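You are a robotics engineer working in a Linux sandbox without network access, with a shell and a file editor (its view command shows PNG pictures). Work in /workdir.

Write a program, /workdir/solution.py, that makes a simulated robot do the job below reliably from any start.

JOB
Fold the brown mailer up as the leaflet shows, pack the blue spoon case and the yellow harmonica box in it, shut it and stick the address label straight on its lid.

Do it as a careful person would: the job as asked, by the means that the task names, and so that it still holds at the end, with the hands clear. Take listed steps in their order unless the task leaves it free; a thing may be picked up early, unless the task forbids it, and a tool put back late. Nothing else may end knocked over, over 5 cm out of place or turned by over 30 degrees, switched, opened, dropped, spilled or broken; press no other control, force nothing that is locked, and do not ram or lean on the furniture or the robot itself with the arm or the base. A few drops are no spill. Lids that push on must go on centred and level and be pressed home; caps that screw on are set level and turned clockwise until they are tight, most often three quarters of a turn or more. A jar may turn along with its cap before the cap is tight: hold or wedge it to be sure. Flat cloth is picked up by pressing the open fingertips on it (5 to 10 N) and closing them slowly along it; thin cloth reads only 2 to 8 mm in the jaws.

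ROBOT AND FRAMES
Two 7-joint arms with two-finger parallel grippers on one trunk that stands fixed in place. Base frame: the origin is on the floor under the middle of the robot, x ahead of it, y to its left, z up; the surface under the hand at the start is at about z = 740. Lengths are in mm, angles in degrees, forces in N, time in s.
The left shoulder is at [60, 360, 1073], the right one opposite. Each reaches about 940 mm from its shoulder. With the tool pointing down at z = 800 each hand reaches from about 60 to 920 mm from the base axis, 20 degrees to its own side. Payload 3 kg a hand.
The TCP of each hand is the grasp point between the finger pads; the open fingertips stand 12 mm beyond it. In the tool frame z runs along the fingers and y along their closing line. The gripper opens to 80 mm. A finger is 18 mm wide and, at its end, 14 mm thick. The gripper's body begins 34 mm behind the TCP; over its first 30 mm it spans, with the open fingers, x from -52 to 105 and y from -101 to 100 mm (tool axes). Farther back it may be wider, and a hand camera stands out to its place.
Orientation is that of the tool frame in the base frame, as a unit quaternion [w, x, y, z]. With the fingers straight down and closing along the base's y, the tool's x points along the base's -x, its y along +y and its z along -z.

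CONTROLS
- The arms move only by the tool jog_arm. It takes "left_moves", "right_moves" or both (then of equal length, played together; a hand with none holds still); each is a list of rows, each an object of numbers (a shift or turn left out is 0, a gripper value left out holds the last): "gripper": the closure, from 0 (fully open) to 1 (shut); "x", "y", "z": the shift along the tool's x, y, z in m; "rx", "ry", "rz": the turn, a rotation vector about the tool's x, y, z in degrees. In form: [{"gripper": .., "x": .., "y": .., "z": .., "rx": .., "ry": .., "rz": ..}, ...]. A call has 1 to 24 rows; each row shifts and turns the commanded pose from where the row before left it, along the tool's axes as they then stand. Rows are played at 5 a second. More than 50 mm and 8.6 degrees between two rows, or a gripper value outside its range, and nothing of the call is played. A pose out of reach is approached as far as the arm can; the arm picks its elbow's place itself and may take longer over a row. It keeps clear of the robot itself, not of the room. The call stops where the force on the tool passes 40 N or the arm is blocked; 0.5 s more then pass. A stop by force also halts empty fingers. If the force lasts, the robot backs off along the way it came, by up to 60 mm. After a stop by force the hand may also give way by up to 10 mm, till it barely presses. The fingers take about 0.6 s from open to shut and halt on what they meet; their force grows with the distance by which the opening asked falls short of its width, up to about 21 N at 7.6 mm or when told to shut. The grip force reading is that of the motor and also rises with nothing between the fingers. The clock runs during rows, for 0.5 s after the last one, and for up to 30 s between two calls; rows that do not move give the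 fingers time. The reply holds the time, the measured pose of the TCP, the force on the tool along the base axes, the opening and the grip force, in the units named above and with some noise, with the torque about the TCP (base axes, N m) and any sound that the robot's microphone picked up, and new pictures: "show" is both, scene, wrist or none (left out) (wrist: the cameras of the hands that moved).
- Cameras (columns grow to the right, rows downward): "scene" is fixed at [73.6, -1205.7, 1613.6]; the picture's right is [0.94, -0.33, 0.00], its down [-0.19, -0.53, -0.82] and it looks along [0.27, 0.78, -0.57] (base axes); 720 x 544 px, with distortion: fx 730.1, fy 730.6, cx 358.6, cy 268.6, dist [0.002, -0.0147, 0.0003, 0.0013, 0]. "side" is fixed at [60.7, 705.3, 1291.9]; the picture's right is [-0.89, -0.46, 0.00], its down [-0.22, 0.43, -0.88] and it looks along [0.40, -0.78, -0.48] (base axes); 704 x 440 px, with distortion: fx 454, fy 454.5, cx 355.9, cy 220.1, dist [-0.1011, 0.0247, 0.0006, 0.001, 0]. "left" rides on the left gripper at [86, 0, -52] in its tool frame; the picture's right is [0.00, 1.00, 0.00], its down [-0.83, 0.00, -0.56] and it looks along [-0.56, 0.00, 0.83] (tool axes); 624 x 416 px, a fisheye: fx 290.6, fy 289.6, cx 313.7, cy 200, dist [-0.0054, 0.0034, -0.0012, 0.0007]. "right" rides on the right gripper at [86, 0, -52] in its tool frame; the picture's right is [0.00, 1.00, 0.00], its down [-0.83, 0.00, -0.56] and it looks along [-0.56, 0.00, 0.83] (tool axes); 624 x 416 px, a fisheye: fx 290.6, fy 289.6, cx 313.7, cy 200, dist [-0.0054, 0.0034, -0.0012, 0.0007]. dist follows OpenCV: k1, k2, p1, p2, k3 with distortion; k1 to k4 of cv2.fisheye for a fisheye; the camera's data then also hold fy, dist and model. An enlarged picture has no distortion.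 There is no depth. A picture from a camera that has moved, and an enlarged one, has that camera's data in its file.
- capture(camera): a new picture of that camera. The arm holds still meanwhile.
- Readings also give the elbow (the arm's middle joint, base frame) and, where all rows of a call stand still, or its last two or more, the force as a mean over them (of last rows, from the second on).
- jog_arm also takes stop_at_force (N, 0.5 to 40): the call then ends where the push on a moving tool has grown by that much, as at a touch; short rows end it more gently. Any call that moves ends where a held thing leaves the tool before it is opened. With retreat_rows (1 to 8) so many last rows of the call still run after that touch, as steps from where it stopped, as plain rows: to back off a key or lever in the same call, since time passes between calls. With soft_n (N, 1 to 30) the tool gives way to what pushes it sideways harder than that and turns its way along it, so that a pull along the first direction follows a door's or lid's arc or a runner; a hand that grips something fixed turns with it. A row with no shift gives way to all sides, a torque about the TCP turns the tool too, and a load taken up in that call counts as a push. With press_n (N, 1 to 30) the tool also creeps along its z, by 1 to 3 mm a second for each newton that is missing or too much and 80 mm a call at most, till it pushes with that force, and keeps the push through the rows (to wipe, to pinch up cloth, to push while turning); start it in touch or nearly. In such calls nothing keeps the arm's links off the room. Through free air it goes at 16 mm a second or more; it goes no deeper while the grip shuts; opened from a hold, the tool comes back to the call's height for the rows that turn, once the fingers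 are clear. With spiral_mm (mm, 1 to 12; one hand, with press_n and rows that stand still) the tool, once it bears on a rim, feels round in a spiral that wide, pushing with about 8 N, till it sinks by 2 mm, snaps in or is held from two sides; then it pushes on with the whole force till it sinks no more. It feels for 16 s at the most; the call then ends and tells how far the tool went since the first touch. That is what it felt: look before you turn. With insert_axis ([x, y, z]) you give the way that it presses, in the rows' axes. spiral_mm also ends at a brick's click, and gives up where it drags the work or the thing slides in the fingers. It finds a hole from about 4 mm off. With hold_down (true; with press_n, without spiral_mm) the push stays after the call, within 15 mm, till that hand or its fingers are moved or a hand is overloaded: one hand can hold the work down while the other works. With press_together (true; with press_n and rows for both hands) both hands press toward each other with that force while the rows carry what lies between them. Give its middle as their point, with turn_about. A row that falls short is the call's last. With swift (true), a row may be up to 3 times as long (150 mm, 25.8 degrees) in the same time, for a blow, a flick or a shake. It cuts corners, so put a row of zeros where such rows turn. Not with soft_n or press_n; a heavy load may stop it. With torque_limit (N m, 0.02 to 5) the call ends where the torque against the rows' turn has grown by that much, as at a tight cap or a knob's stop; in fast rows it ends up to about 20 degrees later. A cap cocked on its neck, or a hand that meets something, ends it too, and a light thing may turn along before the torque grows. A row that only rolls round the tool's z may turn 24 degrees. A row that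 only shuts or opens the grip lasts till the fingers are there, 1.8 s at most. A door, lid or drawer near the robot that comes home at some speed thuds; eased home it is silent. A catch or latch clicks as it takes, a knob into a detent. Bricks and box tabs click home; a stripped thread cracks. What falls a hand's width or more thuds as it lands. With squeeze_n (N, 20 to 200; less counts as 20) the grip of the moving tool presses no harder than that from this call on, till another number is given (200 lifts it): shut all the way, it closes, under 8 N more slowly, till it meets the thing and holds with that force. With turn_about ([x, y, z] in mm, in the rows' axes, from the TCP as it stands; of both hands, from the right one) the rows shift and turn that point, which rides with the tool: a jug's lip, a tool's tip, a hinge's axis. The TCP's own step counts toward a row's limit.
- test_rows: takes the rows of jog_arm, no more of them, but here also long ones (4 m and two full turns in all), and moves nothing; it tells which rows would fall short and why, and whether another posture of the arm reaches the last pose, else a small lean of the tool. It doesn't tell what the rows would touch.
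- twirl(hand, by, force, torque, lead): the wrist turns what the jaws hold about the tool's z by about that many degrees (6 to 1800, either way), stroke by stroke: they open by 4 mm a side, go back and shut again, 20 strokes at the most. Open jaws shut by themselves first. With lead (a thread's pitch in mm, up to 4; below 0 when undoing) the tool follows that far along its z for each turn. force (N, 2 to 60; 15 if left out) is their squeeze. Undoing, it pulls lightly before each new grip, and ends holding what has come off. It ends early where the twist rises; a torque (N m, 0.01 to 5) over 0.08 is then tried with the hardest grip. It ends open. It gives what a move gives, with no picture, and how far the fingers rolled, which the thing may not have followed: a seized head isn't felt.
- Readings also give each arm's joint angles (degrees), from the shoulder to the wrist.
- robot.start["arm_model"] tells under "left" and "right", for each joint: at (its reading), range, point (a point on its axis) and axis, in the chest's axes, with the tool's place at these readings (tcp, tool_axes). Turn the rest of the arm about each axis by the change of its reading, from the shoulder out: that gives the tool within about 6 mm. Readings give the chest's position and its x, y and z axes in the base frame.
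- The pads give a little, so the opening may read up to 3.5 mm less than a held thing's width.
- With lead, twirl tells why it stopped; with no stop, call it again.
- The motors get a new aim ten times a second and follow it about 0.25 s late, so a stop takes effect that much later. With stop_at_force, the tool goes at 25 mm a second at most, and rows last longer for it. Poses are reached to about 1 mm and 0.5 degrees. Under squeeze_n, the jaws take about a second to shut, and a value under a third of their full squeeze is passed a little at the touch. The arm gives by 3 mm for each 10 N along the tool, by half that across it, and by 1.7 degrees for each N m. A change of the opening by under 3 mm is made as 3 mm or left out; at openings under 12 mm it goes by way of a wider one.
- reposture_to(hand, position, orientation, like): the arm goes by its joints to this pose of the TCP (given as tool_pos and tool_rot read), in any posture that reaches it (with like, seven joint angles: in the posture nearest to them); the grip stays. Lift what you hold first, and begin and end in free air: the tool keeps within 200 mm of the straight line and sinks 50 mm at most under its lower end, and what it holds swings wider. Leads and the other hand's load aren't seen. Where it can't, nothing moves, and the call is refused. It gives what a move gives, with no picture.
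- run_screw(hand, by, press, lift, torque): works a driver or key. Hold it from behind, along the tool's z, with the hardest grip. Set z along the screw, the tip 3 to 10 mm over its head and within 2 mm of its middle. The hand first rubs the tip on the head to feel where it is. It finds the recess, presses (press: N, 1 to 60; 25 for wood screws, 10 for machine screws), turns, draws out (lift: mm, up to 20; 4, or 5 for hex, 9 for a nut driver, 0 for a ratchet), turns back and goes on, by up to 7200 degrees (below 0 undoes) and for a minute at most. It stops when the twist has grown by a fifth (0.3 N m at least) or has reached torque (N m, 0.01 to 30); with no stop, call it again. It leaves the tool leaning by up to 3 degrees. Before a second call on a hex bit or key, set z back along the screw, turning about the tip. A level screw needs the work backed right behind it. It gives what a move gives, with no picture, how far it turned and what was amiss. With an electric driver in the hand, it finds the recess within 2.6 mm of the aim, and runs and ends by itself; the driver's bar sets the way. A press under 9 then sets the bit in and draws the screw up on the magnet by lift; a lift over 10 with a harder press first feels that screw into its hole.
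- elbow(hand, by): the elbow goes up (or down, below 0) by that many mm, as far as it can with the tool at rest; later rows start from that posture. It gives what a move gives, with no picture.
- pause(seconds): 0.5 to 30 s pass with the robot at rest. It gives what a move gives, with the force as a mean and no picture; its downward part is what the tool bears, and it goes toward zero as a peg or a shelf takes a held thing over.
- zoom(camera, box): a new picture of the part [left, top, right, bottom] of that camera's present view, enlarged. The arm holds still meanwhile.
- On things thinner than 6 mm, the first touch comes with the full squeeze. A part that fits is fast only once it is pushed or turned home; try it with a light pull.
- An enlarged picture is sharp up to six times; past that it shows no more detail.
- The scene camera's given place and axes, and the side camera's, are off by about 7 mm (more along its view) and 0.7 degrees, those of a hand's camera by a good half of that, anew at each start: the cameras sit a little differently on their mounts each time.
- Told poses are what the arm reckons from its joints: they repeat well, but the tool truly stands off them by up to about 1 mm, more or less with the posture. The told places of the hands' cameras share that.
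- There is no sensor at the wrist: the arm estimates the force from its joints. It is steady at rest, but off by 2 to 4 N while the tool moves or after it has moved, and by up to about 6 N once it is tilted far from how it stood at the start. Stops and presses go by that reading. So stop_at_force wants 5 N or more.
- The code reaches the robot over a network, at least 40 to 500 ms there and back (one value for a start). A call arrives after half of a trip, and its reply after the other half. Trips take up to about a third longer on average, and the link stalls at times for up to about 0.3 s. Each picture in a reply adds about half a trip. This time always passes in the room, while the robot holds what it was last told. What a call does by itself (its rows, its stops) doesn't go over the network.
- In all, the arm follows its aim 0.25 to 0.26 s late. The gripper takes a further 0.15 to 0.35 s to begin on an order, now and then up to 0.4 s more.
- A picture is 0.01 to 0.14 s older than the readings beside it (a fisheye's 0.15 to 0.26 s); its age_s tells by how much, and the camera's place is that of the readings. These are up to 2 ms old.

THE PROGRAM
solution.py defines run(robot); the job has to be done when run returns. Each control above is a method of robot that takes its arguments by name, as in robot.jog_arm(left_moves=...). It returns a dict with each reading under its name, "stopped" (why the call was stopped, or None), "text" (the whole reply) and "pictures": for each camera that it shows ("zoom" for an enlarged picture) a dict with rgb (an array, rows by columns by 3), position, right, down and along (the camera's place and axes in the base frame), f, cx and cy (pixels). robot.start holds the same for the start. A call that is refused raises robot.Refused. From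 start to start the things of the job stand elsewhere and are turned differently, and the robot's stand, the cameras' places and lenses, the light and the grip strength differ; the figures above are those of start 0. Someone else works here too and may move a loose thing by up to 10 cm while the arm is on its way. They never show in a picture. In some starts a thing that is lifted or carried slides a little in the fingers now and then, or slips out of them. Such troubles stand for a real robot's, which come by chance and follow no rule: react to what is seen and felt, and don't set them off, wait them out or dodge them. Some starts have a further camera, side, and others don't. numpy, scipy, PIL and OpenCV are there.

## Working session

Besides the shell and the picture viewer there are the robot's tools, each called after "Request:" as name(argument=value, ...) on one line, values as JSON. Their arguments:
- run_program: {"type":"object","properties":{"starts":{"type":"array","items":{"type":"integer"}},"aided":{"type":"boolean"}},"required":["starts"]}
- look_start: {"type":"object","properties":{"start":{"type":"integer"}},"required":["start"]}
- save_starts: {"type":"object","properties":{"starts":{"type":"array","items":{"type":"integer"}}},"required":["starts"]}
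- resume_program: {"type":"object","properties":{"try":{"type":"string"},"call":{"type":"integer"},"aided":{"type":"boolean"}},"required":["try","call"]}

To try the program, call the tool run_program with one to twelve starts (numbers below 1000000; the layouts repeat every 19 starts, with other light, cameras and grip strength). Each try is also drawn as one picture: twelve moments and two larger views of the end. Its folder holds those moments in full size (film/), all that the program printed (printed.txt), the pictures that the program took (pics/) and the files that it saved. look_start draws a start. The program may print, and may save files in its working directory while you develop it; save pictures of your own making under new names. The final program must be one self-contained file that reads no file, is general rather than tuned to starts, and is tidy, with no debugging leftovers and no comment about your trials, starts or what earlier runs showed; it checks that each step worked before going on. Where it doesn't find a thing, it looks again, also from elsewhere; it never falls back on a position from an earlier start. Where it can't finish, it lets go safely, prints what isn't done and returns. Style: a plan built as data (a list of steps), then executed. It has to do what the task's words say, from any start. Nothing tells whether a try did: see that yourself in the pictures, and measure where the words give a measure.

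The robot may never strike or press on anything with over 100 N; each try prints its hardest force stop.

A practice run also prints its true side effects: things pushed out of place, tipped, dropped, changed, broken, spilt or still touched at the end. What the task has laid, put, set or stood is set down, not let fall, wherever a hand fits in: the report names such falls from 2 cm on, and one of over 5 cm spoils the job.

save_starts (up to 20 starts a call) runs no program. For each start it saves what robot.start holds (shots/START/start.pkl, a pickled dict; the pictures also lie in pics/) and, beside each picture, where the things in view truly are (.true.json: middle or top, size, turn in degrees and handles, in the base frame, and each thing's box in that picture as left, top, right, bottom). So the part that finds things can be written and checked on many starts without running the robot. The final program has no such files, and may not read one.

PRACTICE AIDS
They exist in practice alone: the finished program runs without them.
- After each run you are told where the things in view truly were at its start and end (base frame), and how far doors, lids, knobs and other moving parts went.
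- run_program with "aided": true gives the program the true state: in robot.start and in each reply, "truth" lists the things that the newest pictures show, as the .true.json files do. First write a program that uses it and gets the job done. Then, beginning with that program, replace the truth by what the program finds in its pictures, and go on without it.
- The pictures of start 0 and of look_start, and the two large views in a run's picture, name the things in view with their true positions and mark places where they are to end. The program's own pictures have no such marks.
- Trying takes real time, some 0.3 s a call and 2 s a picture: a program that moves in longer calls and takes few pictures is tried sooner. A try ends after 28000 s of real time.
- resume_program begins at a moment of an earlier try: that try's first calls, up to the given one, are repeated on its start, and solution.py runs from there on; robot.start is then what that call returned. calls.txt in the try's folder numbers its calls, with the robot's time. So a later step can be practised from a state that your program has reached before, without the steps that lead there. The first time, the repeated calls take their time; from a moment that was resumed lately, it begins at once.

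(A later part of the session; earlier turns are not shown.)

```bash
cd /workdir; sed -n 175,420p v2/e_fold.py
```

```text
    job.go(RIGHT, job.shifted(RIGHT, 8 * UP), step=3)
    job.go(RIGHT, job.shifted(RIGHT, box.R @ (60, 0, 40)), job.shifted(RIGHT, box.R @ (200, 0, 100)))
    job.go(LEFT, *map(lifted, span(40, 0, 4)))
    job.bends.update({"front": 89, "back": 29})
    job.look(loose=HANGING_LID)
    require(job.bends["back"] > 21, "the back wall has not bent")


def raise_back(job):
    """The left hand holds the floor down; the right one sweeps the lid far over, and the back wall with it."""
    if job.bends["back"] > 48:
        return
    site = job.site(BACK_ROOM, 425, -40)
    if job.holds[LEFT] != "front" or not job.box.near(site, 30, 8):
        carry(job, LEFT, site, HANGING_LID)
    box, rest = job.box, max(job.bends["back"] + 0.75 * job.bends["lid"], 27)       # the angle of the flap's edge
    hold = box.tool(LEFT, (78, -12, BOARD), -90, (0, -22), 70, (9, 0, TIP))

    def behind(a, out=0):
        """The flap's edge rides on the slanted finger, which draws back a little so as not to wedge."""
        v, z = arc((64, BOARD / 2), 203, a)
        drawn = np.interp(a, [50, 80], [0, 1])
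        return box.tool(RIGHT, (79 + 3 * drawn + out, v + 18 * sin(a), z - 27 + 8 * drawn), 0, (38, 0), 0)

    job.travel({RIGHT: behind(rest - 7, 60)}, 170)
    job.go(RIGHT, behind(rest - 7), behind(rest + 2), step=8)
    #@ job.log('under')
    release(job, LEFT)
    job.travel({LEFT: hold._replace(p=hold.p + box.R @ (0, 10, 25))}, 140)
    job.press({LEFT: hold}, 15)
    #@ job.log('held')
    job.go(RIGHT, *map(behind, span(rest + 2, 110, 3)))
    job.wait(8)
    #@ job.log('over')
    job.go(RIGHT, *map(behind, span(110, 50, 5)), behind(50, 90))
    job.go(LEFT, job.shifted(LEFT, 8 * UP), job.shifted(LEFT, box.R @ (0, 10, 25)), step=5)
    job.look(loose={**HANGING_LID, "back": (30, 45, 60)})
    require(job.bends["back"] > 45, "the back wall does not stand")


HANGING_LID = {"back": 8, "lid": 3}
UPRIGHT_LID = {"lid": 3}
SEESAW = {"back": (0, 15, 28, 45, 60, 15, 30), "base": (0, 0, 0, 0, 0, -15, -30), "lid": 3}

# Fingertip paths round the ears: u, v, z, the camera's azimuth, and the lean along u and v.
BACK_EAR = [(176, 122, 75, -10, 15, 8), (163, 120, 46, -10, 20, 8), (151, 116, 22, -10, 25, 8),
            (149, 83, 26, -10, 25, 8), (147, 66, 31, -20, 22, 5), (139, 52, 35, -30, 18, 3),
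            (126, 41, 37, -40, 15, 0), (110, 35, 37, -48, 12, 0), (94, 35, 37, -58, 8, 0),
            (79, 41, 36, -70, 5, 0), (68, 54, 34, -80, 5, 0), (68, 58, 33, -80, 5, 0)]
FRONT_EAR = [(*point, 0, 10, 0) for point in [
    (137, -116, 80), (137, -116, 35), (148, -76, 35), (146, -53, 35), (136, -37, 35), (120, -26, 35),
    (106, -22, 35), (96, -20, 35), (84, -21, 35), (71, -27, 35), (68, -31, 35)]]


def fold_ears(job, side):
    """Bend both ears of one side far inward, so that they spring back to square."""
    release(job, side)
    hand_room = [(side * 190, side * 298, 55, 130), (side * 150, side * 215, 0, 212)]
    carry(job, -side, job.site(SIDE_ROOM + hand_room, 520, 0), HANGING_LID)
    ears = [NAME[side] + " back ear", NAME[side] + " front ear"]
    for way in (BACK_EAR, FRONT_EAR):
        poses = [job.box.tool(side, (u, v, z), camera, lean, 0) for u, v, z, camera, *lean in way]
        job.travel({side: poses[0]}, 110)
        job.go(side, *poses[1:-4], step=12)
        job.go(side, *poses[-4:], step=8)
        job.wait(3)
        #@ job.log('ear')
        job.go(side, *poses[:-7:-1], poses[-6]._replace(p=poses[-6].p + job.box.R @ (side * 20, 0, 60)))
    job.bends.update(dict.fromkeys(ears, 92))
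    job.look(loose=HANGING_LID)
    for ear in ears:
        require(job.shows({ear: 92}, {ear: -20}), f"the {ear} is not turned in")


def take_ear(job, side):
    """Pinch a back ear and set the back wall upright by it."""
    def grip(width, wall=job.bends["back"], up=0):
        return job.box.tipped((0, 64, BOARD / 2), u=wall - 90).tool(side, (100, 28, 43 + up), -90, (0, -8), width, TCP)

    job.travel({side: grip(36)._replace(p=job.box.world((side * 100, 30, 110)))}, 110)
    job.go(side, grip(36, up=25), grip(36), step=12)
    job.grip(side, 0)
    job.holds[side] = "ear"
    job.go(side, *(grip(0, a) for a in span(job.bends["back"], 97, 4)))
    #@ job.log('righted')
    require(1.5 < job.pose(side).width < 6, "the back ear is not in the jaws")
    job.bends.update({"back": 92})


def roll_up(job, side, rolled):
    """The other hand rolls the mailer, to lift this side off the table. If it slips in the jaws, the mailer
    rolls less or its back wall sags; then it is set down again. Gives how far this side has swung back."""
    held, back = job.aim[-side], job.bends["back"]
    job.go(-side, *(job.box.carry(held, rolled(a)) for a in (12, 24)), step=12)
    #@ if f'{job.k}:slip' in job.faults: job.faults.remove(f'{job.k}:slip'); job.go(-side, job.box.carry(held, rolled(12)))
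    views = job.photograph(side)
    loose = {NAME[side] + " wall": 6}
    guesses = [(roll, {}) for roll in (23, 15, 5)]
    if not job.locked:      # the other side still lies on the table
        loose["back"] = 8
        guesses = [(roll, {"back": back - sag, NAME[-side] + " wall": roll})
                   for roll, sag in ((23, 0), (15, 0), (5, 0), (23, 10), (23, 22), (23, 35))]
    fits = [fit(views, MAILER, rolled(roll), {**job.bends, **bends}, loose) for roll, bends in guesses]
    found, (roll, _) = max(zip(fits, guesses), key=lambda pair: job.merit(pair[0], fits))
    #@ job.fitted(found); print('      rolls %.0f' % back, *['%d/%.0f:%.2f' % (g[0], f.bends['back'], job.merit(f, fits)) for f, g in zip(fits, guesses)])
    if roll < 23 or found.bends["back"] < back - 7:
        job.go(-side, *(job.box.carry(held, rolled(a)) for a in span(24, 23 - roll, 6)), step=12)
        raise Trouble("the mailer has slipped in the jaws")
    return side * wrap(found.frame.yaw - job.box.yaw)


def side_finger(job, side, u, z, camera, lean, width=0, back=0):
    """The inner fingertip at u, z, abreast of the side's front tab or so far `back` from it."""
    return job.box.tool(side, (u, back - 29, z), camera, (lean, 0), width, (0, width / 2, TIP))


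def raise_side(job, side):
    """Lift a side on a fingertip, and push its upper part over the ears. Where it lies flat, the other hand
    first rolls the mailer; if that swings it back, the fingertip starts farther back and draws it straight."""
    box, held, back = job.box, job.aim[-side], 0

    def rolled(roll):
        return box.tipped((-side * 103, 0, 0), v=-side * roll)

    def finger(*way):
        return [side_finger(job, side, u, z, 0, 25, back=back) for u, z in way]

    if sprung_side(job, side):
        job.travel({side: finger((245, 110))[0]}, 170)
        job.go(side, *finger((240, 60)), step=12)
        job.go(side, *finger((200, 68), (177, 80), (162, 86)), step=4)
    else:
        back = np.clip(7 * (roll_up(job, side, rolled) - 1.3), 0, 28)
        #@ print('      back %.1f' % back)
        job.travel({side: finger((255, 110))[0]}, 170)
        job.go(side, *finger((250, 90)), step=12)
        #@ job.log('rolled')
        job.go(side, *finger((212, 90), (205, 108)), step=8)
        job.move({side: finger((197, 115), (186, 111), (177, 96), (162, 86)),
                  -side: [box.carry(held, rolled(a)) for a in (18, 12, 6, 0)]}, step=4)
    #@ job.log('raised')
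    #@ if f'{job.k}:loose' in job.faults: job.faults.remove(f'{job.k}:loose'); job.grip(-side, 14)
    over = [(147, 98, -30, 25, 0, back * 2 / 3), (120, 108, -60, 30, 0, back / 3),
            (87, 104, -90, 35, 0), (83, 100, -90, 36, 25), (80, 96, -90, 36, 60)]
    job.go(side, *(side_finger(job, side, *entry) for entry in over), step=5)


def fold_side(job, side):
    """Raise a side wall, fold its inner wall down between the fingers, and press the tabs into their slots."""
    def jaws(*way):
        return [side_finger(job, side, u, z, -90, lean, width) for u, z, lean, width in way]

    if sprung_side(job, side) and job.bends[NAME[side] + " top"] > 25:
        job.travel({side: jaws((195, 150, 25, 76))[0]}, 150)
        job.go(side, *jaws((195, 100, 25, 76)), step=12)
        job.go(side, *jaws((140, 90, 35, 76), (105, 84, 45, 76), (53, 80, 40, 66), (58, 62, 30, 54)), step=4)
        #@ job.log('again')
        down = jaws((60, 52, 26, 50), (58, 38, 20, 50))
    else:
        raise_side(job, side)
        job.go(side, *jaws((73, 85, 35, 60), (62, 65, 32, 58)), step=4, stop_at_force=20)
        #@ job.log('astride')
        down = jaws((60, 52, 26, 55), (58, 38, 20, 53))
    job.go(side, *down, step=3, stop_at_force=20)
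    job.go(side, *jaws((60, 25, 12, 48), (70, 19, 4, 36)), step=3)
    #@ job.log('240')
    job.go(side, *jaws((80, 17, 0, 26)), step=2)
    #@ job.log('250')
    job.go(side, *jaws((87, 19.5, 0, 18)), step=1.5)
    job.go(side, *jaws((97.5, 24, 2, 4)), step=1.5)
    press_tabs(job, side)


def press_tabs(job, side):
    """With the double wall in the jaws, push its tabs into their slots: by the pads first, then by the palm.
    Pads that slip are shut harder."""
    def astride(z, width):
        return job.box.tool(side, (100, -29, z), -90, width=width)

    for attempt, width in enumerate((4, 0, 0, 4, 0, 0)):
        if attempt:
            job.go(side, astride(22 + attempt, 16))
            job.grip(side, width)
        if job.pose(side).width > 11:
            job.wait(2)
        #@ job.log('shut')
        require(7 < job.pose(side).width < 24, f"the {NAME[side]} wall is not in the jaws")
        z, most = 15 + attempt if attempt else 12, 32 + attempt / 2
        while not job.clicks and z > 1 and job.force(side)[2] < (most - 3 if job.pose(side).width < 11.5 else 18):
            job.go(side, astride(z, width), step=1)
            #@ job.log(f'z{z:.0f}', 0)
            z -= np.clip((most - job.force(side)[2]) / 3.3, 1, 4)
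        if not job.clicks:
            job.wait(3)
        job.go(side, astride(19, 16))
        job.go(side, astride(9.5, 16), step=1.5)
        #@ job.log('seated')
        if job.clicks:
            break
    require(job.clicks, f"the tabs of the {NAME[side]} side do not click home")
    job.clicks = 0
    job.locked.add(side)
    job.bends.update({NAME[side] + part: 90 for part in (" wall", " top", " inner")}, back=90, front=90, lid=0)
    job.go(side, astride(20, 26))
    job.go(side, astride(90, 26))


def any_side(side):
    """The ways in which a side may stand: flat, sprung back from some stage of its folding, or shut."""
    parts = {" wall": (5, 24, 45, 50, 52, 90), " top": (0, 0, 10, 40, 56, 80), " inner": (0, 0, 5, 10, 45, 100)}
    return {NAME[side] + part: angles for part, angles in parts.items()}


def any_first_side():
    """Till the first side is locked the back wall springs back too, and the lid's weight may tip the floor up."""
    level = {**any_side(RIGHT), "back": (50, 50, 50, 52, 55, 85)}
    return {**{key: angles + angles[:4] for key, angles in level.items()}, "base": (0,) * 6 + (-39,) * 4}


def sprung_side(job, side):
    """The loose creases of a side that has been raised before and has sprung half back; none if it lies flat."""
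    return dict.fromkeys(any_side(side), 12) if job.bends[NAME[side] + " wall"] > 28 else {}


def fold_first_side(job):
    if RIGHT not in job.locked:
        carry(job, RIGHT, job.site(SIDE_ROOM, 520, 0), HANGING_LID)
        take_ear(job, LEFT)
        release(job, RIGHT)
        job.look(loose={"back": 3, **sprung_side(job, RIGHT)})
        fold_side(job, RIGHT)
    check_side(job, RIGHT)


def fold_second_side(job):
    if LEFT not in job.locked:
        take_front(job, RIGHT)
        release(job, LEFT)
        job.look(loose={**UPRIGHT_LID, **sprung_side(job, LEFT)})
        fold_side(job, LEFT)
    check_side(job, LEFT)


def check_side(job, side):
    job.look(loose=UPRIGHT_LID)
    wall = NAME[side] + " wall"
```

```bash
cd /workdir; grep -v '^ *#@' v2/g_close.py
```

```text
# ---------------------------------------------------------------- shutting

def crease_tuck(job):
    """Bring the lid up by its tuck flap, and bend the flap well in on the way."""
    if job.bends["lid"] > -40:
        return
    release(job, RIGHT)
    job.look(loose=OPEN_LID)
    hold_rim(job, LEFT)
    rise = take_tuck(job, RIGHT, 92)

    def raised(a, width=0, out=0):
        return tuck_grip(job.box, RIGHT, a, np.interp(a, [25, 100], [92, 150]), width, out)

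    job.go(RIGHT, *map(raised, span(rise, 100, 5)))
    job.wait(2)
    job.go(RIGHT, *map(raised, span(100, 70, 5)))
    job.grip(RIGHT, 60)
    job.go(RIGHT, raised(70, 60, 50))
    job.holds[RIGHT] = None
    job.look(loose={"lid": (-65, -40, -18), "tuck": (64, 60, 55)})
    require(job.bends["lid"] > -40, "the lid has not come up")


# The back finger's way with the lid: the lid's angle, the finger's distance from its edge, and its slant to it.
LID_WAY = [(-40, 15, 85), (-20, 15, 70), (0, 15, 50), (15, 22, 38), (30, 30, 25), (44, 47, 14), (54, 47, 14)]


def shut(job):
    """The right hand takes the lid and its tuck flap between its fingers, and steers the flap into the box;
    the left one steadies the box, and then backs it."""
    box = job.box

    def astride(v, z, width, lean=0):
        return box.tool(RIGHT, (10, v, z), 0, (5, lean), width, (0, -width / 2, TIP))

    def on_lid(past, inset, slant, width):
        """The back finger on the lid, which stands `past` beyond upright; the front one before the flap."""
        v, z = arc((64, HINGE), 124.7 - inset, 90 + past)
        return astride(v + 1.4 * cos(past), z + 1.4 * sin(past), width, 90 - past - slant)

    def backstop(v, z, u=30):
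        return box.tool(LEFT, (u, v, z), 90, (0, 38), 80, (-9, 0, TIP))

    hold_rim(job, LEFT)
    way = [entry for entry in LID_WAY[:-1] if entry[0] > job.bends["lid"] - 14] or LID_WAY[-1:]
    first, past = on_lid(*way[0], 80), way[-1][0]
    behind = first._replace(p=first.p + box.R @ (0, 35 * cos(way[0][0]), 35 * max(sin(way[0][0]), 0)))
    job.travel({RIGHT: behind._replace(p=behind.p - 48 * behind.R[:, 2])}, 235)
    job.go(RIGHT, behind, step=12)
    job.go(RIGHT, *(on_lid(*entry, 80) for entry in way), step=6)
    job.go(LEFT, job.shifted(LEFT, 3.5 * UP), step=2)
    job.go(RIGHT, *(on_lid(past, 47, 14 + 22 * part, 80 - 34 * part) for part in span(0, 1, 0.1)))
    job.go(LEFT, job.shifted(LEFT, 8 * UP), box.tool(LEFT, (160, -44, 90), 0, (38, 0), 0), step=10)
    job.holds[LEFT] = None
    job.move({LEFT: [box.tool(LEFT, (170, 130, 90), 0, (30, 0), 0)], RIGHT: [on_lid(54, 47, 36, 46)]})
    job.go(LEFT, *job.swing(LEFT, job.aim[LEFT], backstop(130, 60, 70)), backstop(110, 45))
    job.go(LEFT, backstop(66, 42), step=5)
    job.go(RIGHT, *(on_lid(a, 47, 36, 43) for a in span(54, 75, 2)))
    job.go(RIGHT, *(on_lid(75 + 5 * part, 47, 36 - 30 * part, 46 + 14 * part) for part in span(0, 1, 0.1)))
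    job.go(RIGHT, astride(-10, 80, 40), astride(-36, 82, 0), step=10)
    job.go(RIGHT, astride(-36, 59.5, 0), step=1.5)
    job.wait(2)
    job.move({RIGHT: [astride(-36, 130, 0)], LEFT: [backstop(110, 80)]}, step=10)
    job.look(loose={"lid": (55, 90), "tuck": (80, 90)})
    require(job.bends["lid"] > 82, "the lid has sprung open")
    job.bends.update({"lid": 90, "tuck": 90})


# ---------------------------------------------------------------- the label

LABEL_PLACE = 20    # the leaflet shows the label upright, this far right of the lid's middle
WIDE_REACHES = (20, 12, 8, 5, 3, 3)


def label_grip(label, side, u, z, width, lean):
    """The jaws from the side over the label's free end, the lower fingertip at u, z."""
    return label.tool(side, (u, -37, z), -90, (lean, 0), width, (0, width / 2, TIP))


def label_spot(job):
    return job.box.at(LABEL_PLACE, 1, RIM - 0.8)


def label_on_lid(job):
    """Where the last pictures show the label on the lid, or None."""
    found = fit(job.views, LABEL, label_spot(job), loose={"z": 2}, reaches=WIDE_REACHES)
    return found.frame if found.support["all"] > 0.5 else None


def peel_label(job):
    """Take the label off its feeder, with the hand that has room for it."""
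    label = upright(find(job, LABEL, RIGHT, FEEDER, lambda place: upright(place).tool(RIGHT, (0, 32, 125), -90, width=80)))
    job.face = job.views[0].face(label, -3)
    wrist = label.world((190, -37, 0))
    side = RIGHT if math.hypot(wrist[0] - 60, wrist[1] + 360) > 325 else LEFT
    if side == LEFT:
        job.travel({RIGHT: Pose(np.array([450.0, -640.0, TABLE + 360]), attitude(-135), 80)}, 260)

    def jaws(u, z, width):
        return label_grip(label, side, u, z, width, 48)

    job.travel({side: jaws(60, 45, 30)}, 190)
    job.go(side, jaws(45, 9, 30), jaws(17, 3, 30), step=8)
    job.go(side, *(jaws(17, 3 + (30 - width) * 0.2, width) for width in span(24, 0, 6)))
    job.holds[side] = "label"
    job.go(side, jaws(10, 35, 0), jaws(5, 60, 0), step=3)
    job.go(side, jaws(5, 95, 0))


def lay_label(job):
    """One hand lays the label's free edge on the lid, and the other pins it there."""
    if "label" not in job.holds.values():
        job.look()
        if job.face is not None and label_on_lid(job):
            return
        peel_label(job)
    side = LEFT if job.holds[LEFT] == "label" else RIGHT

    def jaws(u, z, v=0):
        return label_grip(label_spot(job).at(side * 5, v), side, u, z, 0, 32)

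    def pin(v, z):
        return label_spot(job).tool(-side, (4, v, z), 90, (0, 35), 26, (9, 0, TIP))

    job.travel({side: jaws(-7, 58)}, 170)
    job.look()
    job.go(side, jaws(-7, 58))
    spot = label_spot(job)
    job.travel({-side: spot.tool(-side, (130, 30, 110), 0, (10, 0), 80)}, 150)
    hanging = spot.at(-side * 11, 0, 36.5).tipped((0, 0, 0), v=-side * 61)
    outline = fit(job.photograph(-side), LABEL, hanging, reaches=WIDE_REACHES)
    seen = outline.frame if outline.support["all"] > 0.6 else recognise(job.views[0], job.face, hanging)
    if not seen:
        job.holds[side] = None
        raise Trouble("the label is not in the jaws")
    level = seen.carry(jaws(-7, 58), hanging)

    def trued(u, z, width=0, v=0):
        return Pose(level.p + jaws(u, z, v).p - jaws(-7, 58).p, level.R, width)

    job.go(side, level)
    job.go(-side, spot.tool(-side, (200, 100, 90), 0, (10, 0)))
    job.go(-side, *job.swing(-side, job.aim[-side], pin(120, 70)))
    job.go(side, trued(-7, 44), trued(3, 36), trued(9, 24), step=2)
    job.go(-side, pin(36, 35), pin(36, 10), step=12)
    job.press({-side: pin(36, 0)}, 10)
    job.grip(side, 8)
    job.holds[side] = None
    job.go(side, trued(16, 22, 8, -28), step=2)
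    job.move({side: [trued(30, 40, 8, -35), trued(160, 90, 8, -35)], -side: [pin(36, 8), pin(36, 40)]}, step=15)
    job.look()
    require(label_on_lid(job), "the label does not lie on the lid")


def press_label(job):
    """Press the label on all over, and see that it and the lid lie as they should."""
    label = label_on_lid(job)
    require(label, "the label does not lie on the lid")
    u, v, _ = job.box.local(label.origin)
    spot = job.box.at(u, v, RIM - 2.3)

    def dab(u, v, z):
        return spot.tool(RIGHT, (u, v, z + v * 0.026), 0, width=0)

    job.travel({LEFT: spot.tool(LEFT, (220, 0, 230), 0), RIGHT: dab(0, 0, 10)}, 110)
    for u, v in itertools.product((-24, -8, 8, 24), (33, 0, -33)):
        job.go(RIGHT, *(dab(u, v, z) for z in (5, 5, 0, -3, -3, -3, 5)))
    job.go(RIGHT, job.shifted(RIGHT, 60 * UP))
    job.look(loose={"lid": (55, 90), "tuck": (80, 90)})
    require(job.bends["lid"] > 82, "the lid has sprung open")
    label = label_on_lid(job)
    require(label and abs(wrap(label.yaw - job.box.yaw)) < 5, "the label does not lie straight on the lid")
```

View /workdir/runs/118_start122/film.png

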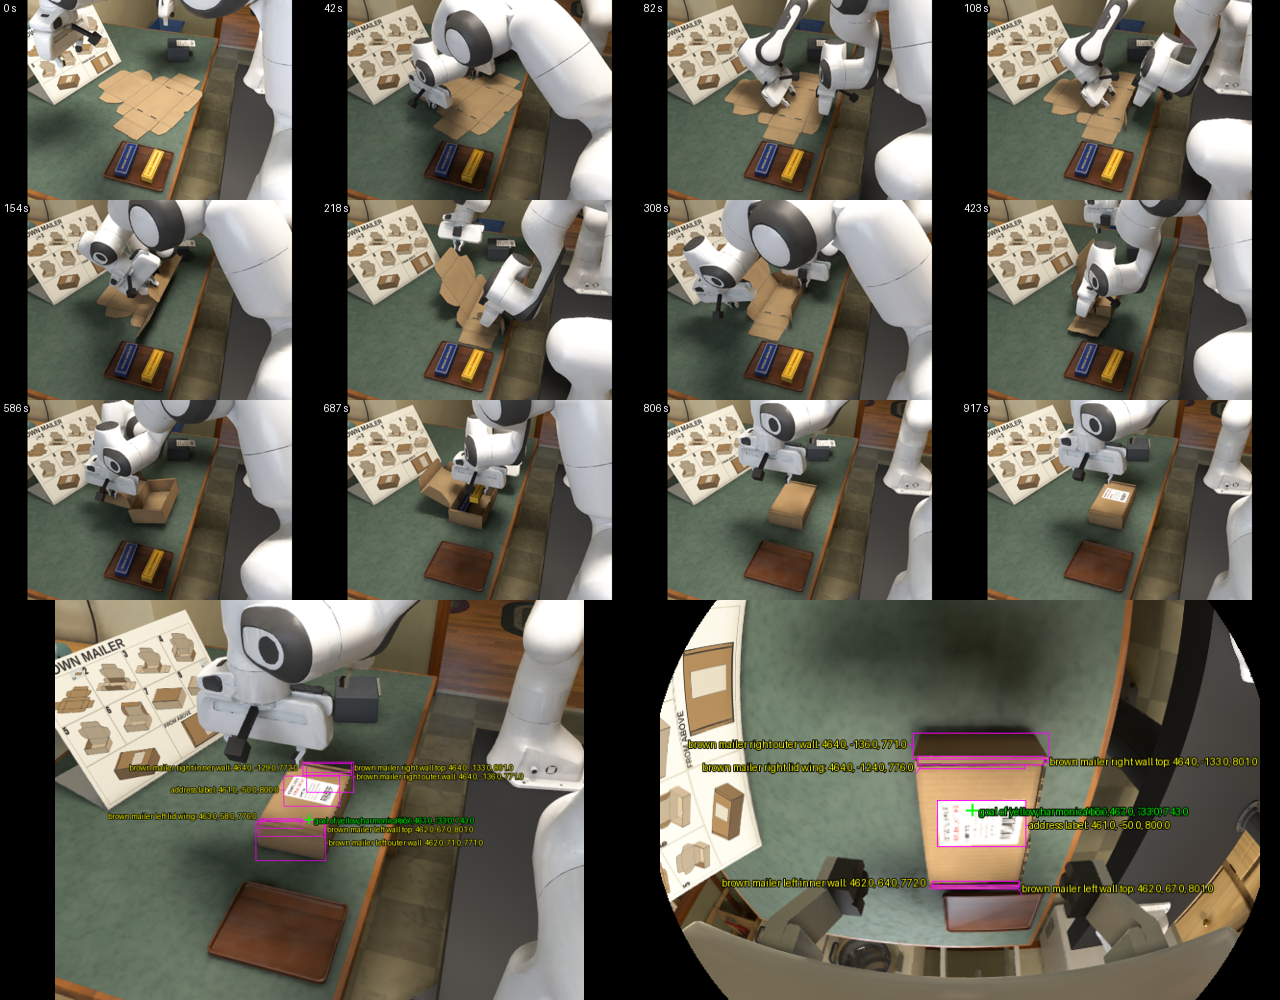

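Request:
run_program(starts=[124,126,127,128,129,130,133,134,135,136,137,138])

```text
start 124: the program ran to its end; ended at 868 s after 440 calls; force stops 0; side effects: none; picture: runs/119_start124/film.png
truly, at the start (base frame, mm): brown mailer middle [423.0, 21.0, 741.0], turned -108.0 degrees; blue spoon case middle [384.0, 392.0, 756.0], turned -146.0 degrees; brown mailer inside top [426.0, 20.0, 743.0], turned -108.0 degrees; yellow harmonica box middle [429.0, 317.0, 757.0], turned -153.0 degrees; address label middle [398.0, -409.0, 815.0], turned -118.0 degrees; brown mailer right lid wing middle [566.0, -145.0, 741.0], turned to 0.0 degrees (shut 90.0, open 0.0); brown mailer tuck flap middle [683.0, -63.0, 741.0], turned to -0.0 degrees (shut 90.0, open 0.0); brown mailer lid middle [599.0, -36.0, 741.0], turned to 0.0 degrees (shut 90.0, open 0.0); brown mailer right back ear middle [471.0, -129.0, 741.0], turned to 0.0 degrees (shut 90.0, open 0.0); sold tray middle [407.0, 354.0, 745.0], turned -149.0 degrees; brown mailer back wall middle [512.0, -7.0, 741.0], turned to -0.0 degrees (shut 90.0, open 0.0); brown mailer left inner wall middle [484.0, 210.0, 741.0], turned to 0.0 degrees (shut 90.0, open 0.0); mailer leaflet middle [856.0, -1.0, 873.0], turned -94.0 degrees; brown mailer left wall top middle [474.0, 179.0, 741.0], turned to 0.0 degrees (shut 90.0, open 0.0); brown mailer left front ear middle [374.0, 172.0, 741.0], turned to -0.0 degrees (shut 90.0, open 0.0); brown mailer left outer wall middle [464.0, 148.0, 741.0], turned to 0.0 degrees (shut 90.0, open 0.0)
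truly, at the end (base frame, mm): brown mailer middle [467.0, 9.0, 741.0], turned -90.0 degrees; blue spoon case middle [507.0, 12.0, 754.0], turned -90.0 degrees; brown mailer inside top [471.0, 9.0, 743.0], turned -90.0 degrees; yellow harmonica box middle [449.0, 6.0, 755.0], turned 92.0 degrees; address label middle [465.0, -13.0, 800.0], turned -90.0 degrees; brown mailer left wall top middle [467.0, 109.0, 801.0], turned to 88.4 degrees (shut 90.0, open 0.0); brown mailer right wall top middle [467.0, -91.0, 801.0], turned to 88.5 degrees (shut 90.0, open 0.0); brown mailer left lid wing middle [468.0, 100.0, 776.0], turned to 92.2 degrees (shut 90.0, open 0.0); brown mailer right lid wing middle [468.0, -83.0, 776.0], turned to 91.7 degrees (shut 90.0, open 0.0); brown mailer left outer wall middle [467.0, 112.0, 771.0], turned to 89.5 degrees (shut 90.0, open 0.0); brown mailer left inner wall middle [467.0, 105.0, 772.0], turned to 90.9 degrees (shut 90.0, open 0.0); brown mailer right outer wall middle [467.0, -95.0, 771.0], turned to 89.5 degrees (shut 90.0, open 0.0); brown mailer right inner wall middle [467.0, -88.0, 772.0], turned to 90.8 degrees (shut 90.0, open 0.0); brown mailer left back ear middle [503.0, 109.0, 769.0], turned to 89.6 degrees (shut 90.0, open 0.0); brown mailer right back ear middle [502.0, -91.0, 769.0], turned to 89.6 degrees (shut 90.0, open 0.0); brown mailer left front ear middle [432.0, 109.0, 770.0], turned to 89.6 degrees (shut 90.0, open 0.0)
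truly, parts that move: brown mailer right lid wing turns from 90 (shut) to 0 (open) degrees: 0 at the start, -1.5 to 159.9 on the way, 91.7 at the end; brown mailer tuck flap turns from 90 (shut) to 0 (open) degrees: -0 at the start, -0 to 113.1 on the way, 88 at the end; brown mailer lid turns from 90 (shut) to 0 (open) degrees: 0 at the start, -110.4 to 91.5 on the way, 91.5 at the end; brown mailer right back ear turns from 90 (shut) to 0 (open) degrees: 0 at the start, 0 to 154.8 on the way, 89.6 at the end; brown mailer back wall turns from 90 (shut) to 0 (open) degrees: -0 at the start, -0 to 107.1 on the way, 90.6 at the end; brown mailer left inner wall turns from 90 (shut) to 0 (open) degrees: 0 at the start, 0 to 109.3 on the way, 90.9 at the end; brown mailer left wall top turns from 90 (shut) to 0 (open) degrees: 0 at the start, 0 to 98.8 on the way, 88.4 at the end; brown mailer left front ear turns from 90 (shut) to 0 (open) degrees: -0 at the start, -68.7 to 154.7 on the way, 89.6 at the end
The mailer is folded, packed, shut and labelled.

start 126: the program ran to its end; ended at 777 s after 434 calls; force stops 0; side effects: none; picture: runs/119_start126/film.png
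truly, at the start (base frame, mm): brown mailer middle [563.0, -29.0, 741.0], turned -61.0 degrees; blue spoon case middle [613.0, 335.0, 756.0], turned -63.0 degrees; brown mailer inside top [566.0, -27.0, 743.0], turned -61.0 degrees; yellow harmonica box middle [693.0, 371.0, 757.0], turned -70.0 degrees; address label middle [560.0, -475.0, 815.0], turned -77.0 degrees; brown mailer right front ear middle [543.0, -186.0, 741.0], turned to -0.0 degrees (shut 90.0, open 0.0); brown mailer right outer wall middle [626.0, -145.0, 741.0], turned to 0.0 degrees (shut 90.0, open 0.0); brown mailer front wall middle [481.0, -73.0, 741.0], turned to 0.0 degrees (shut 90.0, open 0.0); brown mailer right wall top middle [642.0, -174.0, 741.0], turned to 0.0 degrees (shut 90.0, open 0.0); brown mailer right inner wall middle [657.0, -203.0, 741.0], turned to 0.0 degrees (shut 90.0, open 0.0); brown mailer right back ear middle [705.0, -97.0, 741.0], turned to 0.0 degrees (shut 90.0, open 0.0); brown mailer back wall middle [645.0, 16.0, 741.0], turned to -0.0 degrees (shut 90.0, open 0.0); sold tray middle [653.0, 353.0, 745.0], turned -66.0 degrees; brown mailer left lid wing middle [672.0, 161.0, 741.0], turned to 0.0 degrees (shut 90.0, open 0.0); brown mailer left back ear middle [582.0, 128.0, 741.0], turned to 0.0 degrees (shut 90.0, open 0.0); brown mailer left front ear middle [420.0, 40.0, 741.0], turned to -0.0 degrees (shut 90.0, open 0.0)
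truly, at the end (base frame, mm): brown mailer middle [461.0, 8.0, 741.0], turned -90.0 degrees; blue spoon case middle [501.0, 7.0, 754.0], turned -90.0 degrees; brown mailer inside top [465.0, 8.0, 743.0], turned -90.0 degrees; yellow harmonica box middle [442.0, 6.0, 755.0], turned -90.0 degrees; address label middle [459.0, -13.0, 800.0], turned -89.0 degrees; brown mailer left wall top middle [462.0, 108.0, 801.0], turned to 88.5 degrees (shut 90.0, open 0.0); brown mailer right wall top middle [461.0, -93.0, 801.0], turned to 88.3 degrees (shut 90.0, open 0.0); brown mailer left lid wing middle [462.0, 99.0, 776.0], turned to 91.7 degrees (shut 90.0, open 0.0); brown mailer right lid wing middle [461.0, -85.0, 776.0], turned to 89.3 degrees (shut 90.0, open 0.0); brown mailer left outer wall middle [462.0, 111.0, 771.0], turned to 89.5 degrees (shut 90.0, open 0.0); brown mailer left inner wall middle [462.0, 104.0, 772.0], turned to 90.8 degrees (shut 90.0, open 0.0); brown mailer right outer wall middle [461.0, -96.0, 771.0], turned to 89.5 degrees (shut 90.0, open 0.0); brown mailer left back ear middle [497.0, 107.0, 769.0], turned to 89.6 degrees (shut 90.0, open 0.0); brown mailer right inner wall middle [461.0, -89.0, 772.0], turned to 91.0 degrees (shut 90.0, open 0.0); brown mailer right back ear middle [496.0, -93.0, 769.0], turned to 89.6 degrees (shut 90.0, open 0.0); brown mailer left front ear middle [426.0, 108.0, 770.0], turned to 89.6 degrees (shut 90.0, open 0.0)
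truly, parts that move: brown mailer right front ear turns from 90 (shut) to 0 (open) degrees: -0 at the start, -52.9 to 155.7 on the way, 89.6 at the end; brown mailer right outer wall turns from 90 (shut) to 0 (open) degrees: 0 at the start, 0 to 90.4 on the way, 89.5 at the end; brown mailer front wall turns from 90 (shut) to 0 (open) degrees: 0 at the start, 0 to 153.4 on the way, 89.8 at the end; brown mailer right wall top turns from 90 (shut) to 0 (open) degrees: 0 at the start, 0 to 99.2 on the way, 88.3 at the end; brown mailer right inner wall turns from 90 (shut) to 0 (open) degrees: 0 at the start, 0 to 109.8 on the way, 91 at the end; brown mailer right back ear turns from 90 (shut) to 0 (open) degrees: 0 at the start, 0 to 154.8 on the way, 89.6 at the end; brown mailer back wall turns from 90 (shut) to 0 (open) degrees: -0 at the start, -0 to 106.9 on the way, 90.6 at the end; brown mailer left lid wing turns from 90 (shut) to 0 (open) degrees: 0 at the start, -1.5 to 160.7 on the way, 91.7 at the end
The mailer is folded, packed, shut and labelled.

start 127: the program ran to its end; ended at 858 s after 449 calls; force stops 0; side effects: none; picture: runs/119_start127/film.png
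truly, at the start (base frame, mm): brown mailer middle [351.0, -23.0, 741.0], turned -92.0 degrees; blue spoon case middle [570.0, 223.0, 756.0], turned 60.0 degrees; brown mailer inside top [355.0, -23.0, 743.0], turned -92.0 degrees; yellow harmonica box middle [496.0, 270.0, 757.0], turned 53.0 degrees; address label middle [420.0, -470.0, 815.0], turned -117.0 degrees; sold tray middle [533.0, 246.0, 745.0], turned 57.0 degrees; brown mailer left back ear middle [448.0, 103.0, 741.0], turned to 0.0 degrees (shut 90.0, open 0.0); brown mailer left lid wing middle [542.0, 85.0, 741.0], turned to 0.0 degrees (shut 90.0, open 0.0); brown mailer left inner wall middle [358.0, 175.0, 741.0], turned to 0.0 degrees (shut 90.0, open 0.0); brown mailer left wall top middle [357.0, 143.0, 741.0], turned to 0.0 degrees (shut 90.0, open 0.0); brown mailer left outer wall middle [356.0, 110.0, 741.0], turned to 0.0 degrees (shut 90.0, open 0.0); brown mailer right lid wing middle [535.0, -143.0, 741.0], turned to 0.0 degrees (shut 90.0, open 0.0); brown mailer back wall middle [445.0, -26.0, 741.0], turned to -0.0 degrees (shut 90.0, open 0.0); brown mailer lid middle [537.0, -29.0, 741.0], turned to -0.0 degrees (shut 90.0, open 0.0); brown mailer left front ear middle [263.0, 108.0, 741.0], turned to 0.0 degrees (shut 90.0, open 0.0); brown mailer right back ear middle [440.0, -154.0, 741.0], turned to 0.0 degrees (shut 90.0, open 0.0)
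truly, at the end (base frame, mm): brown mailer middle [459.0, -56.0, 741.0], turned -89.0 degrees; blue spoon case middle [499.0, -54.0, 754.0], turned 91.0 degrees; brown mailer inside top [463.0, -56.0, 743.0], turned -89.0 degrees; yellow harmonica box middle [440.0, -57.0, 755.0], turned 92.0 degrees; address label middle [458.0, -75.0, 800.0], turned -89.0 degrees; brown mailer right wall top middle [462.0, -156.0, 801.0], turned to 88.6 degrees (shut 90.0, open 0.0); brown mailer left wall top middle [457.0, 44.0, 801.0], turned to 88.8 degrees (shut 90.0, open 0.0); brown mailer right lid wing middle [462.0, -147.0, 776.0], turned to 91.4 degrees (shut 90.0, open 0.0); brown mailer left lid wing middle [457.0, 35.0, 776.0], turned to 91.9 degrees (shut 90.0, open 0.0); brown mailer right outer wall middle [462.0, -159.0, 771.0], turned to 89.5 degrees (shut 90.0, open 0.0); brown mailer right inner wall middle [462.0, -152.0, 772.0], turned to 90.7 degrees (shut 90.0, open 0.0); brown mailer left outer wall middle [457.0, 48.0, 771.0], turned to 89.5 degrees (shut 90.0, open 0.0); brown mailer left inner wall middle [457.0, 41.0, 772.0], turned to 90.5 degrees (shut 90.0, open 0.0); brown mailer left back ear middle [492.0, 45.0, 769.0], turned to 89.6 degrees (shut 90.0, open 0.0); brown mailer right back ear middle [497.0, -155.0, 769.0], turned to 89.6 degrees (shut 90.0, open 0.0); brown mailer right front ear middle [426.0, -157.0, 770.0], turned to 89.6 degrees (shut 90.0, open 0.0)
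truly, parts that move: brown mailer left back ear turns from 90 (shut) to 0 (open) degrees: 0 at the start, 0 to 154.7 on the way, 89.6 at the end; brown mailer left lid wing turns from 90 (shut) to 0 (open) degrees: 0 at the start, -1.5 to 160.4 on the way, 91.9 at the end; brown mailer left inner wall turns from 90 (shut) to 0 (open) degrees: 0 at the start, 0 to 102.4 on the way, 90.5 at the end; brown mailer left wall top turns from 90 (shut) to 0 (open) degrees: 0 at the start, 0 to 99.6 on the way, 88.8 at the end; brown mailer left outer wall turns from 90 (shut) to 0 (open) degrees: 0 at the start, 0 to 90.4 on the way, 89.5 at the end; brown mailer right lid wing turns from 90 (shut) to 0 (open) degrees: 0 at the start, -1.5 to 159.5 on the way, 91.4 at the end; brown mailer back wall turns from 90 (shut) to 0 (open) degrees: -0 at the start, -0 to 107 on the way, 90.6 at the end; brown mailer lid turns from 90 (shut) to 0 (open) degrees: -0 at the start, -110.6 to 91.5 on the way, 91.5 at the end
The mailer is folded, packed, shut and labelled.

start 128: the program ran to its end; ended at 898 s after 486 calls; force stops 0; side effects: none; picture: runs/119_start128/film.png
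truly, at the start (base frame, mm): brown mailer middle [415.0, -95.0, 741.0], turned -61.0 degrees; blue spoon case middle [450.0, 367.0, 756.0], turned 145.0 degrees; brown mailer inside top [418.0, -93.0, 743.0], turned -61.0 degrees; yellow harmonica box middle [396.0, 298.0, 757.0], turned 138.0 degrees; address label middle [371.0, -423.0, 815.0], turned -87.0 degrees; brown mailer right outer wall middle [480.0, -211.0, 741.0], turned to 0.0 degrees (shut 90.0, open 0.0); brown mailer right wall top middle [496.0, -240.0, 741.0], turned to 0.0 degrees (shut 90.0, open 0.0); brown mailer right back ear middle [558.0, -162.0, 741.0], turned to 0.0 degrees (shut 90.0, open 0.0); brown mailer right inner wall middle [512.0, -268.0, 741.0], turned to 0.0 degrees (shut 90.0, open 0.0); brown mailer right front ear middle [398.0, -252.0, 741.0], turned to -0.0 degrees (shut 90.0, open 0.0); brown mailer back wall middle [497.0, -49.0, 741.0], turned to -0.0 degrees (shut 90.0, open 0.0); brown mailer front wall middle [334.0, -141.0, 741.0], turned to 0.0 degrees (shut 90.0, open 0.0); brown mailer right lid wing middle [634.0, -103.0, 741.0], turned to 0.0 degrees (shut 90.0, open 0.0); brown mailer left lid wing middle [522.0, 96.0, 741.0], turned to 0.0 degrees (shut 90.0, open 0.0); sold tray middle [423.0, 332.0, 745.0], turned 142.0 degrees; brown mailer lid middle [577.0, -4.0, 741.0], turned to 0.0 degrees (shut 90.0, open 0.0)
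truly, at the end (base frame, mm): brown mailer middle [476.0, 9.0, 741.0], turned -93.0 degrees; blue spoon case middle [515.0, 7.0, 754.0], turned 87.0 degrees; brown mailer inside top [480.0, 9.0, 743.0], turned -93.0 degrees; yellow harmonica box middle [455.0, 9.0, 755.0], turned 88.0 degrees; address label middle [472.0, -10.0, 800.0], turned -94.0 degrees; brown mailer left wall top middle [482.0, 109.0, 801.0], turned to 88.7 degrees (shut 90.0, open 0.0); brown mailer right wall top middle [470.0, -91.0, 801.0], turned to 87.9 degrees (shut 90.0, open 0.0); brown mailer left lid wing middle [481.0, 100.0, 776.0], turned to 92.4 degrees (shut 90.0, open 0.0); brown mailer right lid wing middle [471.0, -82.0, 776.0], turned to 91.6 degrees (shut 90.0, open 0.0); brown mailer left outer wall middle [482.0, 112.0, 771.0], turned to 89.5 degrees (shut 90.0, open 0.0); brown mailer left inner wall middle [481.0, 105.0, 772.0], turned to 90.6 degrees (shut 90.0, open 0.0); brown mailer right outer wall middle [470.0, -94.0, 771.0], turned to 89.5 degrees (shut 90.0, open 0.0); brown mailer right inner wall middle [470.0, -87.0, 772.0], turned to 91.4 degrees (shut 90.0, open 0.0); brown mailer right back ear middle [505.0, -93.0, 769.0], turned to 89.6 degrees (shut 90.0, open 0.0); brown mailer left back ear middle [517.0, 107.0, 769.0], turned to 89.6 degrees (shut 90.0, open 0.0); brown mailer left front ear middle [446.0, 111.0, 770.0], turned to 89.6 degrees (shut 90.0, open 0.0)
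truly, parts that move: brown mailer right outer wall turns from 90 (shut) to 0 (open) degrees: 0 at the start, 0 to 90.4 on the way, 89.5 at the end; brown mailer right wall top turns from 90 (shut) to 0 (open) degrees: 0 at the start, 0 to 99.5 on the way, 87.9 at the end; brown mailer right back ear turns from 90 (shut) to 0 (open) degrees: 0 at the start, 0 to 155.3 on the way, 89.6 at the end; brown mailer right inner wall turns from 90 (shut) to 0 (open) degrees: 0 at the start, 0 to 110.1 on the way, 91.4 at the end; brown mailer right front ear turns from 90 (shut) to 0 (open) degrees: -0 at the start, -67.6 to 156.9 on the way, 89.6 at the end; brown mailer back wall turns from 90 (shut) to 0 (open) degrees: -0 at the start, -0 to 107.1 on the way, 90.6 at the end; brown mailer front wall turns from 90 (shut) to 0 (open) degrees: 0 at the start, 0 to 157.9 on the way, 89.6 at the end; brown mailer right lid wing turns from 90 (shut) to 0 (open) degrees: 0 at the start, -1.4 to 160.5 on the way, 91.6 at the end
push it to the back: the spoon case does not lie at the back
pack the harmonica box: stopped in row 10 (left hand): the held thing left the tool; the commanded pose is now the measured one
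The mailer is folded, packed, shut and labelled.

start 129: the program ran to its end; ended at 978 s after 455 calls; force stops 1, the hardest at 40 N; side effects: none; picture: runs/119_start129/film.png
truly, at the start (base frame, mm): brown mailer middle [411.0, -217.0, 741.0], turned -88.0 degrees; blue spoon case middle [513.0, 204.0, 756.0], turned -44.0 degrees; brown mailer inside top [415.0, -217.0, 743.0], turned -88.0 degrees; yellow harmonica box middle [577.0, 264.0, 757.0], turned -51.0 degrees; address label middle [434.0, -565.0, 815.0], turned -71.0 degrees; brown mailer right back ear middle [507.0, -343.0, 741.0], turned to 0.0 degrees (shut 90.0, open 0.0); brown mailer right lid wing middle [601.0, -325.0, 741.0], turned to 0.0 degrees (shut 90.0, open 0.0); brown mailer left inner wall middle [405.0, -19.0, 741.0], turned to 0.0 degrees (shut 90.0, open 0.0); brown mailer right outer wall middle [415.0, -350.0, 741.0], turned to 0.0 degrees (shut 90.0, open 0.0); brown mailer right wall top middle [416.0, -383.0, 741.0], turned to 0.0 degrees (shut 90.0, open 0.0); brown mailer right inner wall middle [417.0, -415.0, 741.0], turned to 0.0 degrees (shut 90.0, open 0.0); brown mailer left wall top middle [406.0, -51.0, 741.0], turned to 0.0 degrees (shut 90.0, open 0.0); brown mailer lid middle [596.0, -212.0, 741.0], turned to 0.0 degrees (shut 90.0, open 0.0); brown mailer back wall middle [505.0, -214.0, 741.0], turned to -0.0 degrees (shut 90.0, open 0.0); brown mailer left back ear middle [499.0, -86.0, 741.0], turned to 0.0 degrees (shut 90.0, open 0.0); label feeder middle [468.0, -553.0, 777.0], turned -71.0 degrees
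truly, at the end (base frame, mm): brown mailer middle [459.0, -71.0, 741.0], turned -90.0 degrees; blue spoon case middle [499.0, -72.0, 754.0], turned -89.0 degrees; brown mailer inside top [463.0, -71.0, 743.0], turned -90.0 degrees; yellow harmonica box middle [443.0, -76.0, 755.0], turned -89.0 degrees; address label middle [457.0, -89.0, 800.0], turned -90.0 degrees; brown mailer left wall top middle [459.0, 29.0, 801.0], turned to 89.6 degrees (shut 90.0, open 0.0); brown mailer right wall top middle [460.0, -171.0, 801.0], turned to 88.8 degrees (shut 90.0, open 0.0); brown mailer left lid wing middle [459.0, 20.0, 776.0], turned to 93.2 degrees (shut 90.0, open 0.0); brown mailer right lid wing middle [460.0, -162.0, 776.0], turned to 91.8 degrees (shut 90.0, open 0.0); brown mailer left outer wall middle [459.0, 33.0, 771.0], turned to 89.5 degrees (shut 90.0, open 0.0); brown mailer right outer wall middle [460.0, -174.0, 771.0], turned to 89.5 degrees (shut 90.0, open 0.0); brown mailer left inner wall middle [459.0, 26.0, 772.0], turned to 89.7 degrees (shut 90.0, open 0.0); brown mailer right inner wall middle [460.0, -167.0, 772.0], turned to 90.5 degrees (shut 90.0, open 0.0); brown mailer left back ear middle [494.0, 29.0, 769.0], turned to 89.6 degrees (shut 90.0, open 0.0); brown mailer right back ear middle [495.0, -171.0, 769.0], turned to 89.6 degrees (shut 90.0, open 0.0); brown mailer left front ear middle [423.0, 29.0, 770.0], turned to 89.6 degrees (shut 90.0, open 0.0)
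truly, parts that move: brown mailer right back ear turns from 90 (shut) to 0 (open) degrees: 0 at the start, 0 to 155.9 on the way, 89.6 at the end; brown mailer right lid wing turns from 90 (shut) to 0 (open) degrees: 0 at the start, -1.5 to 159.6 on the way, 91.8 at the end; brown mailer left inner wall turns from 90 (shut) to 0 (open) degrees: 0 at the start, 0 to 103.5 on the way, 89.7 at the end; brown mailer right outer wall turns from 90 (shut) to 0 (open) degrees: 0 at the start, 0 to 90.4 on the way, 89.5 at the end; brown mailer right wall top turns from 90 (shut) to 0 (open) degrees: 0 at the start, -0.1 to 99.5 on the way, 88.8 at the end; brown mailer right inner wall turns from 90 (shut) to 0 (open) degrees: 0 at the start, -0.1 to 106.8 on the way, 90.5 at the end; brown mailer left wall top turns from 90 (shut) to 0 (open) degrees: 0 at the start, 0 to 99.3 on the way, 89.6 at the end; brown mailer lid turns from 90 (shut) to 0 (open) degrees: 0 at the start, -110.4 to 91.5 on the way, 91.5 at the end
raise the front wall: stopped in row 6 (left hand): the force on the tool passed its limit at 40 N (the readings are from after the stop); the commanded pose is now the measured one
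The mailer is folded, packed, shut and labelled.

start 130: the program ran to its end; ended at 809 s after 456 calls; force stops 1, the hardest at 40 N; side effects: none; picture: runs/119_start130/film.png
truly, at the start (base frame, mm): brown mailer middle [353.0, -74.0, 741.0], turned -79.0 degrees; blue spoon case middle [505.0, 298.0, 756.0], turned -72.0 degrees; brown mailer inside top [357.0, -74.0, 743.0], turned -79.0 degrees; yellow harmonica box middle [590.0, 320.0, 757.0], turned -79.0 degrees; address label middle [396.0, -412.0, 815.0], turned -74.0 degrees; sold tray middle [548.0, 309.0, 745.0], turned -75.0 degrees; brown mailer left lid wing middle [515.0, 72.0, 741.0], turned to 0.0 degrees (shut 90.0, open 0.0); brown mailer left back ear middle [419.0, 69.0, 741.0], turned to 0.0 degrees (shut 90.0, open 0.0); brown mailer right lid wing middle [558.0, -151.0, 741.0], turned to 0.0 degrees (shut 90.0, open 0.0); brown mailer tuck flap middle [622.0, -23.0, 741.0], turned to -0.0 degrees (shut 90.0, open 0.0); brown mailer lid middle [535.0, -40.0, 741.0], turned to 0.0 degrees (shut 90.0, open 0.0); mailer leaflet middle [882.0, -64.0, 873.0], turned -92.0 degrees; brown mailer left inner wall middle [316.0, 120.0, 741.0], turned to 0.0 degrees (shut 90.0, open 0.0); brown mailer left wall top middle [322.0, 89.0, 741.0], turned to 0.0 degrees (shut 90.0, open 0.0); brown mailer left outer wall middle [328.0, 56.0, 741.0], turned to 0.0 degrees (shut 90.0, open 0.0); brown mailer right back ear middle [467.0, -183.0, 741.0], turned to 0.0 degrees (shut 90.0, open 0.0)
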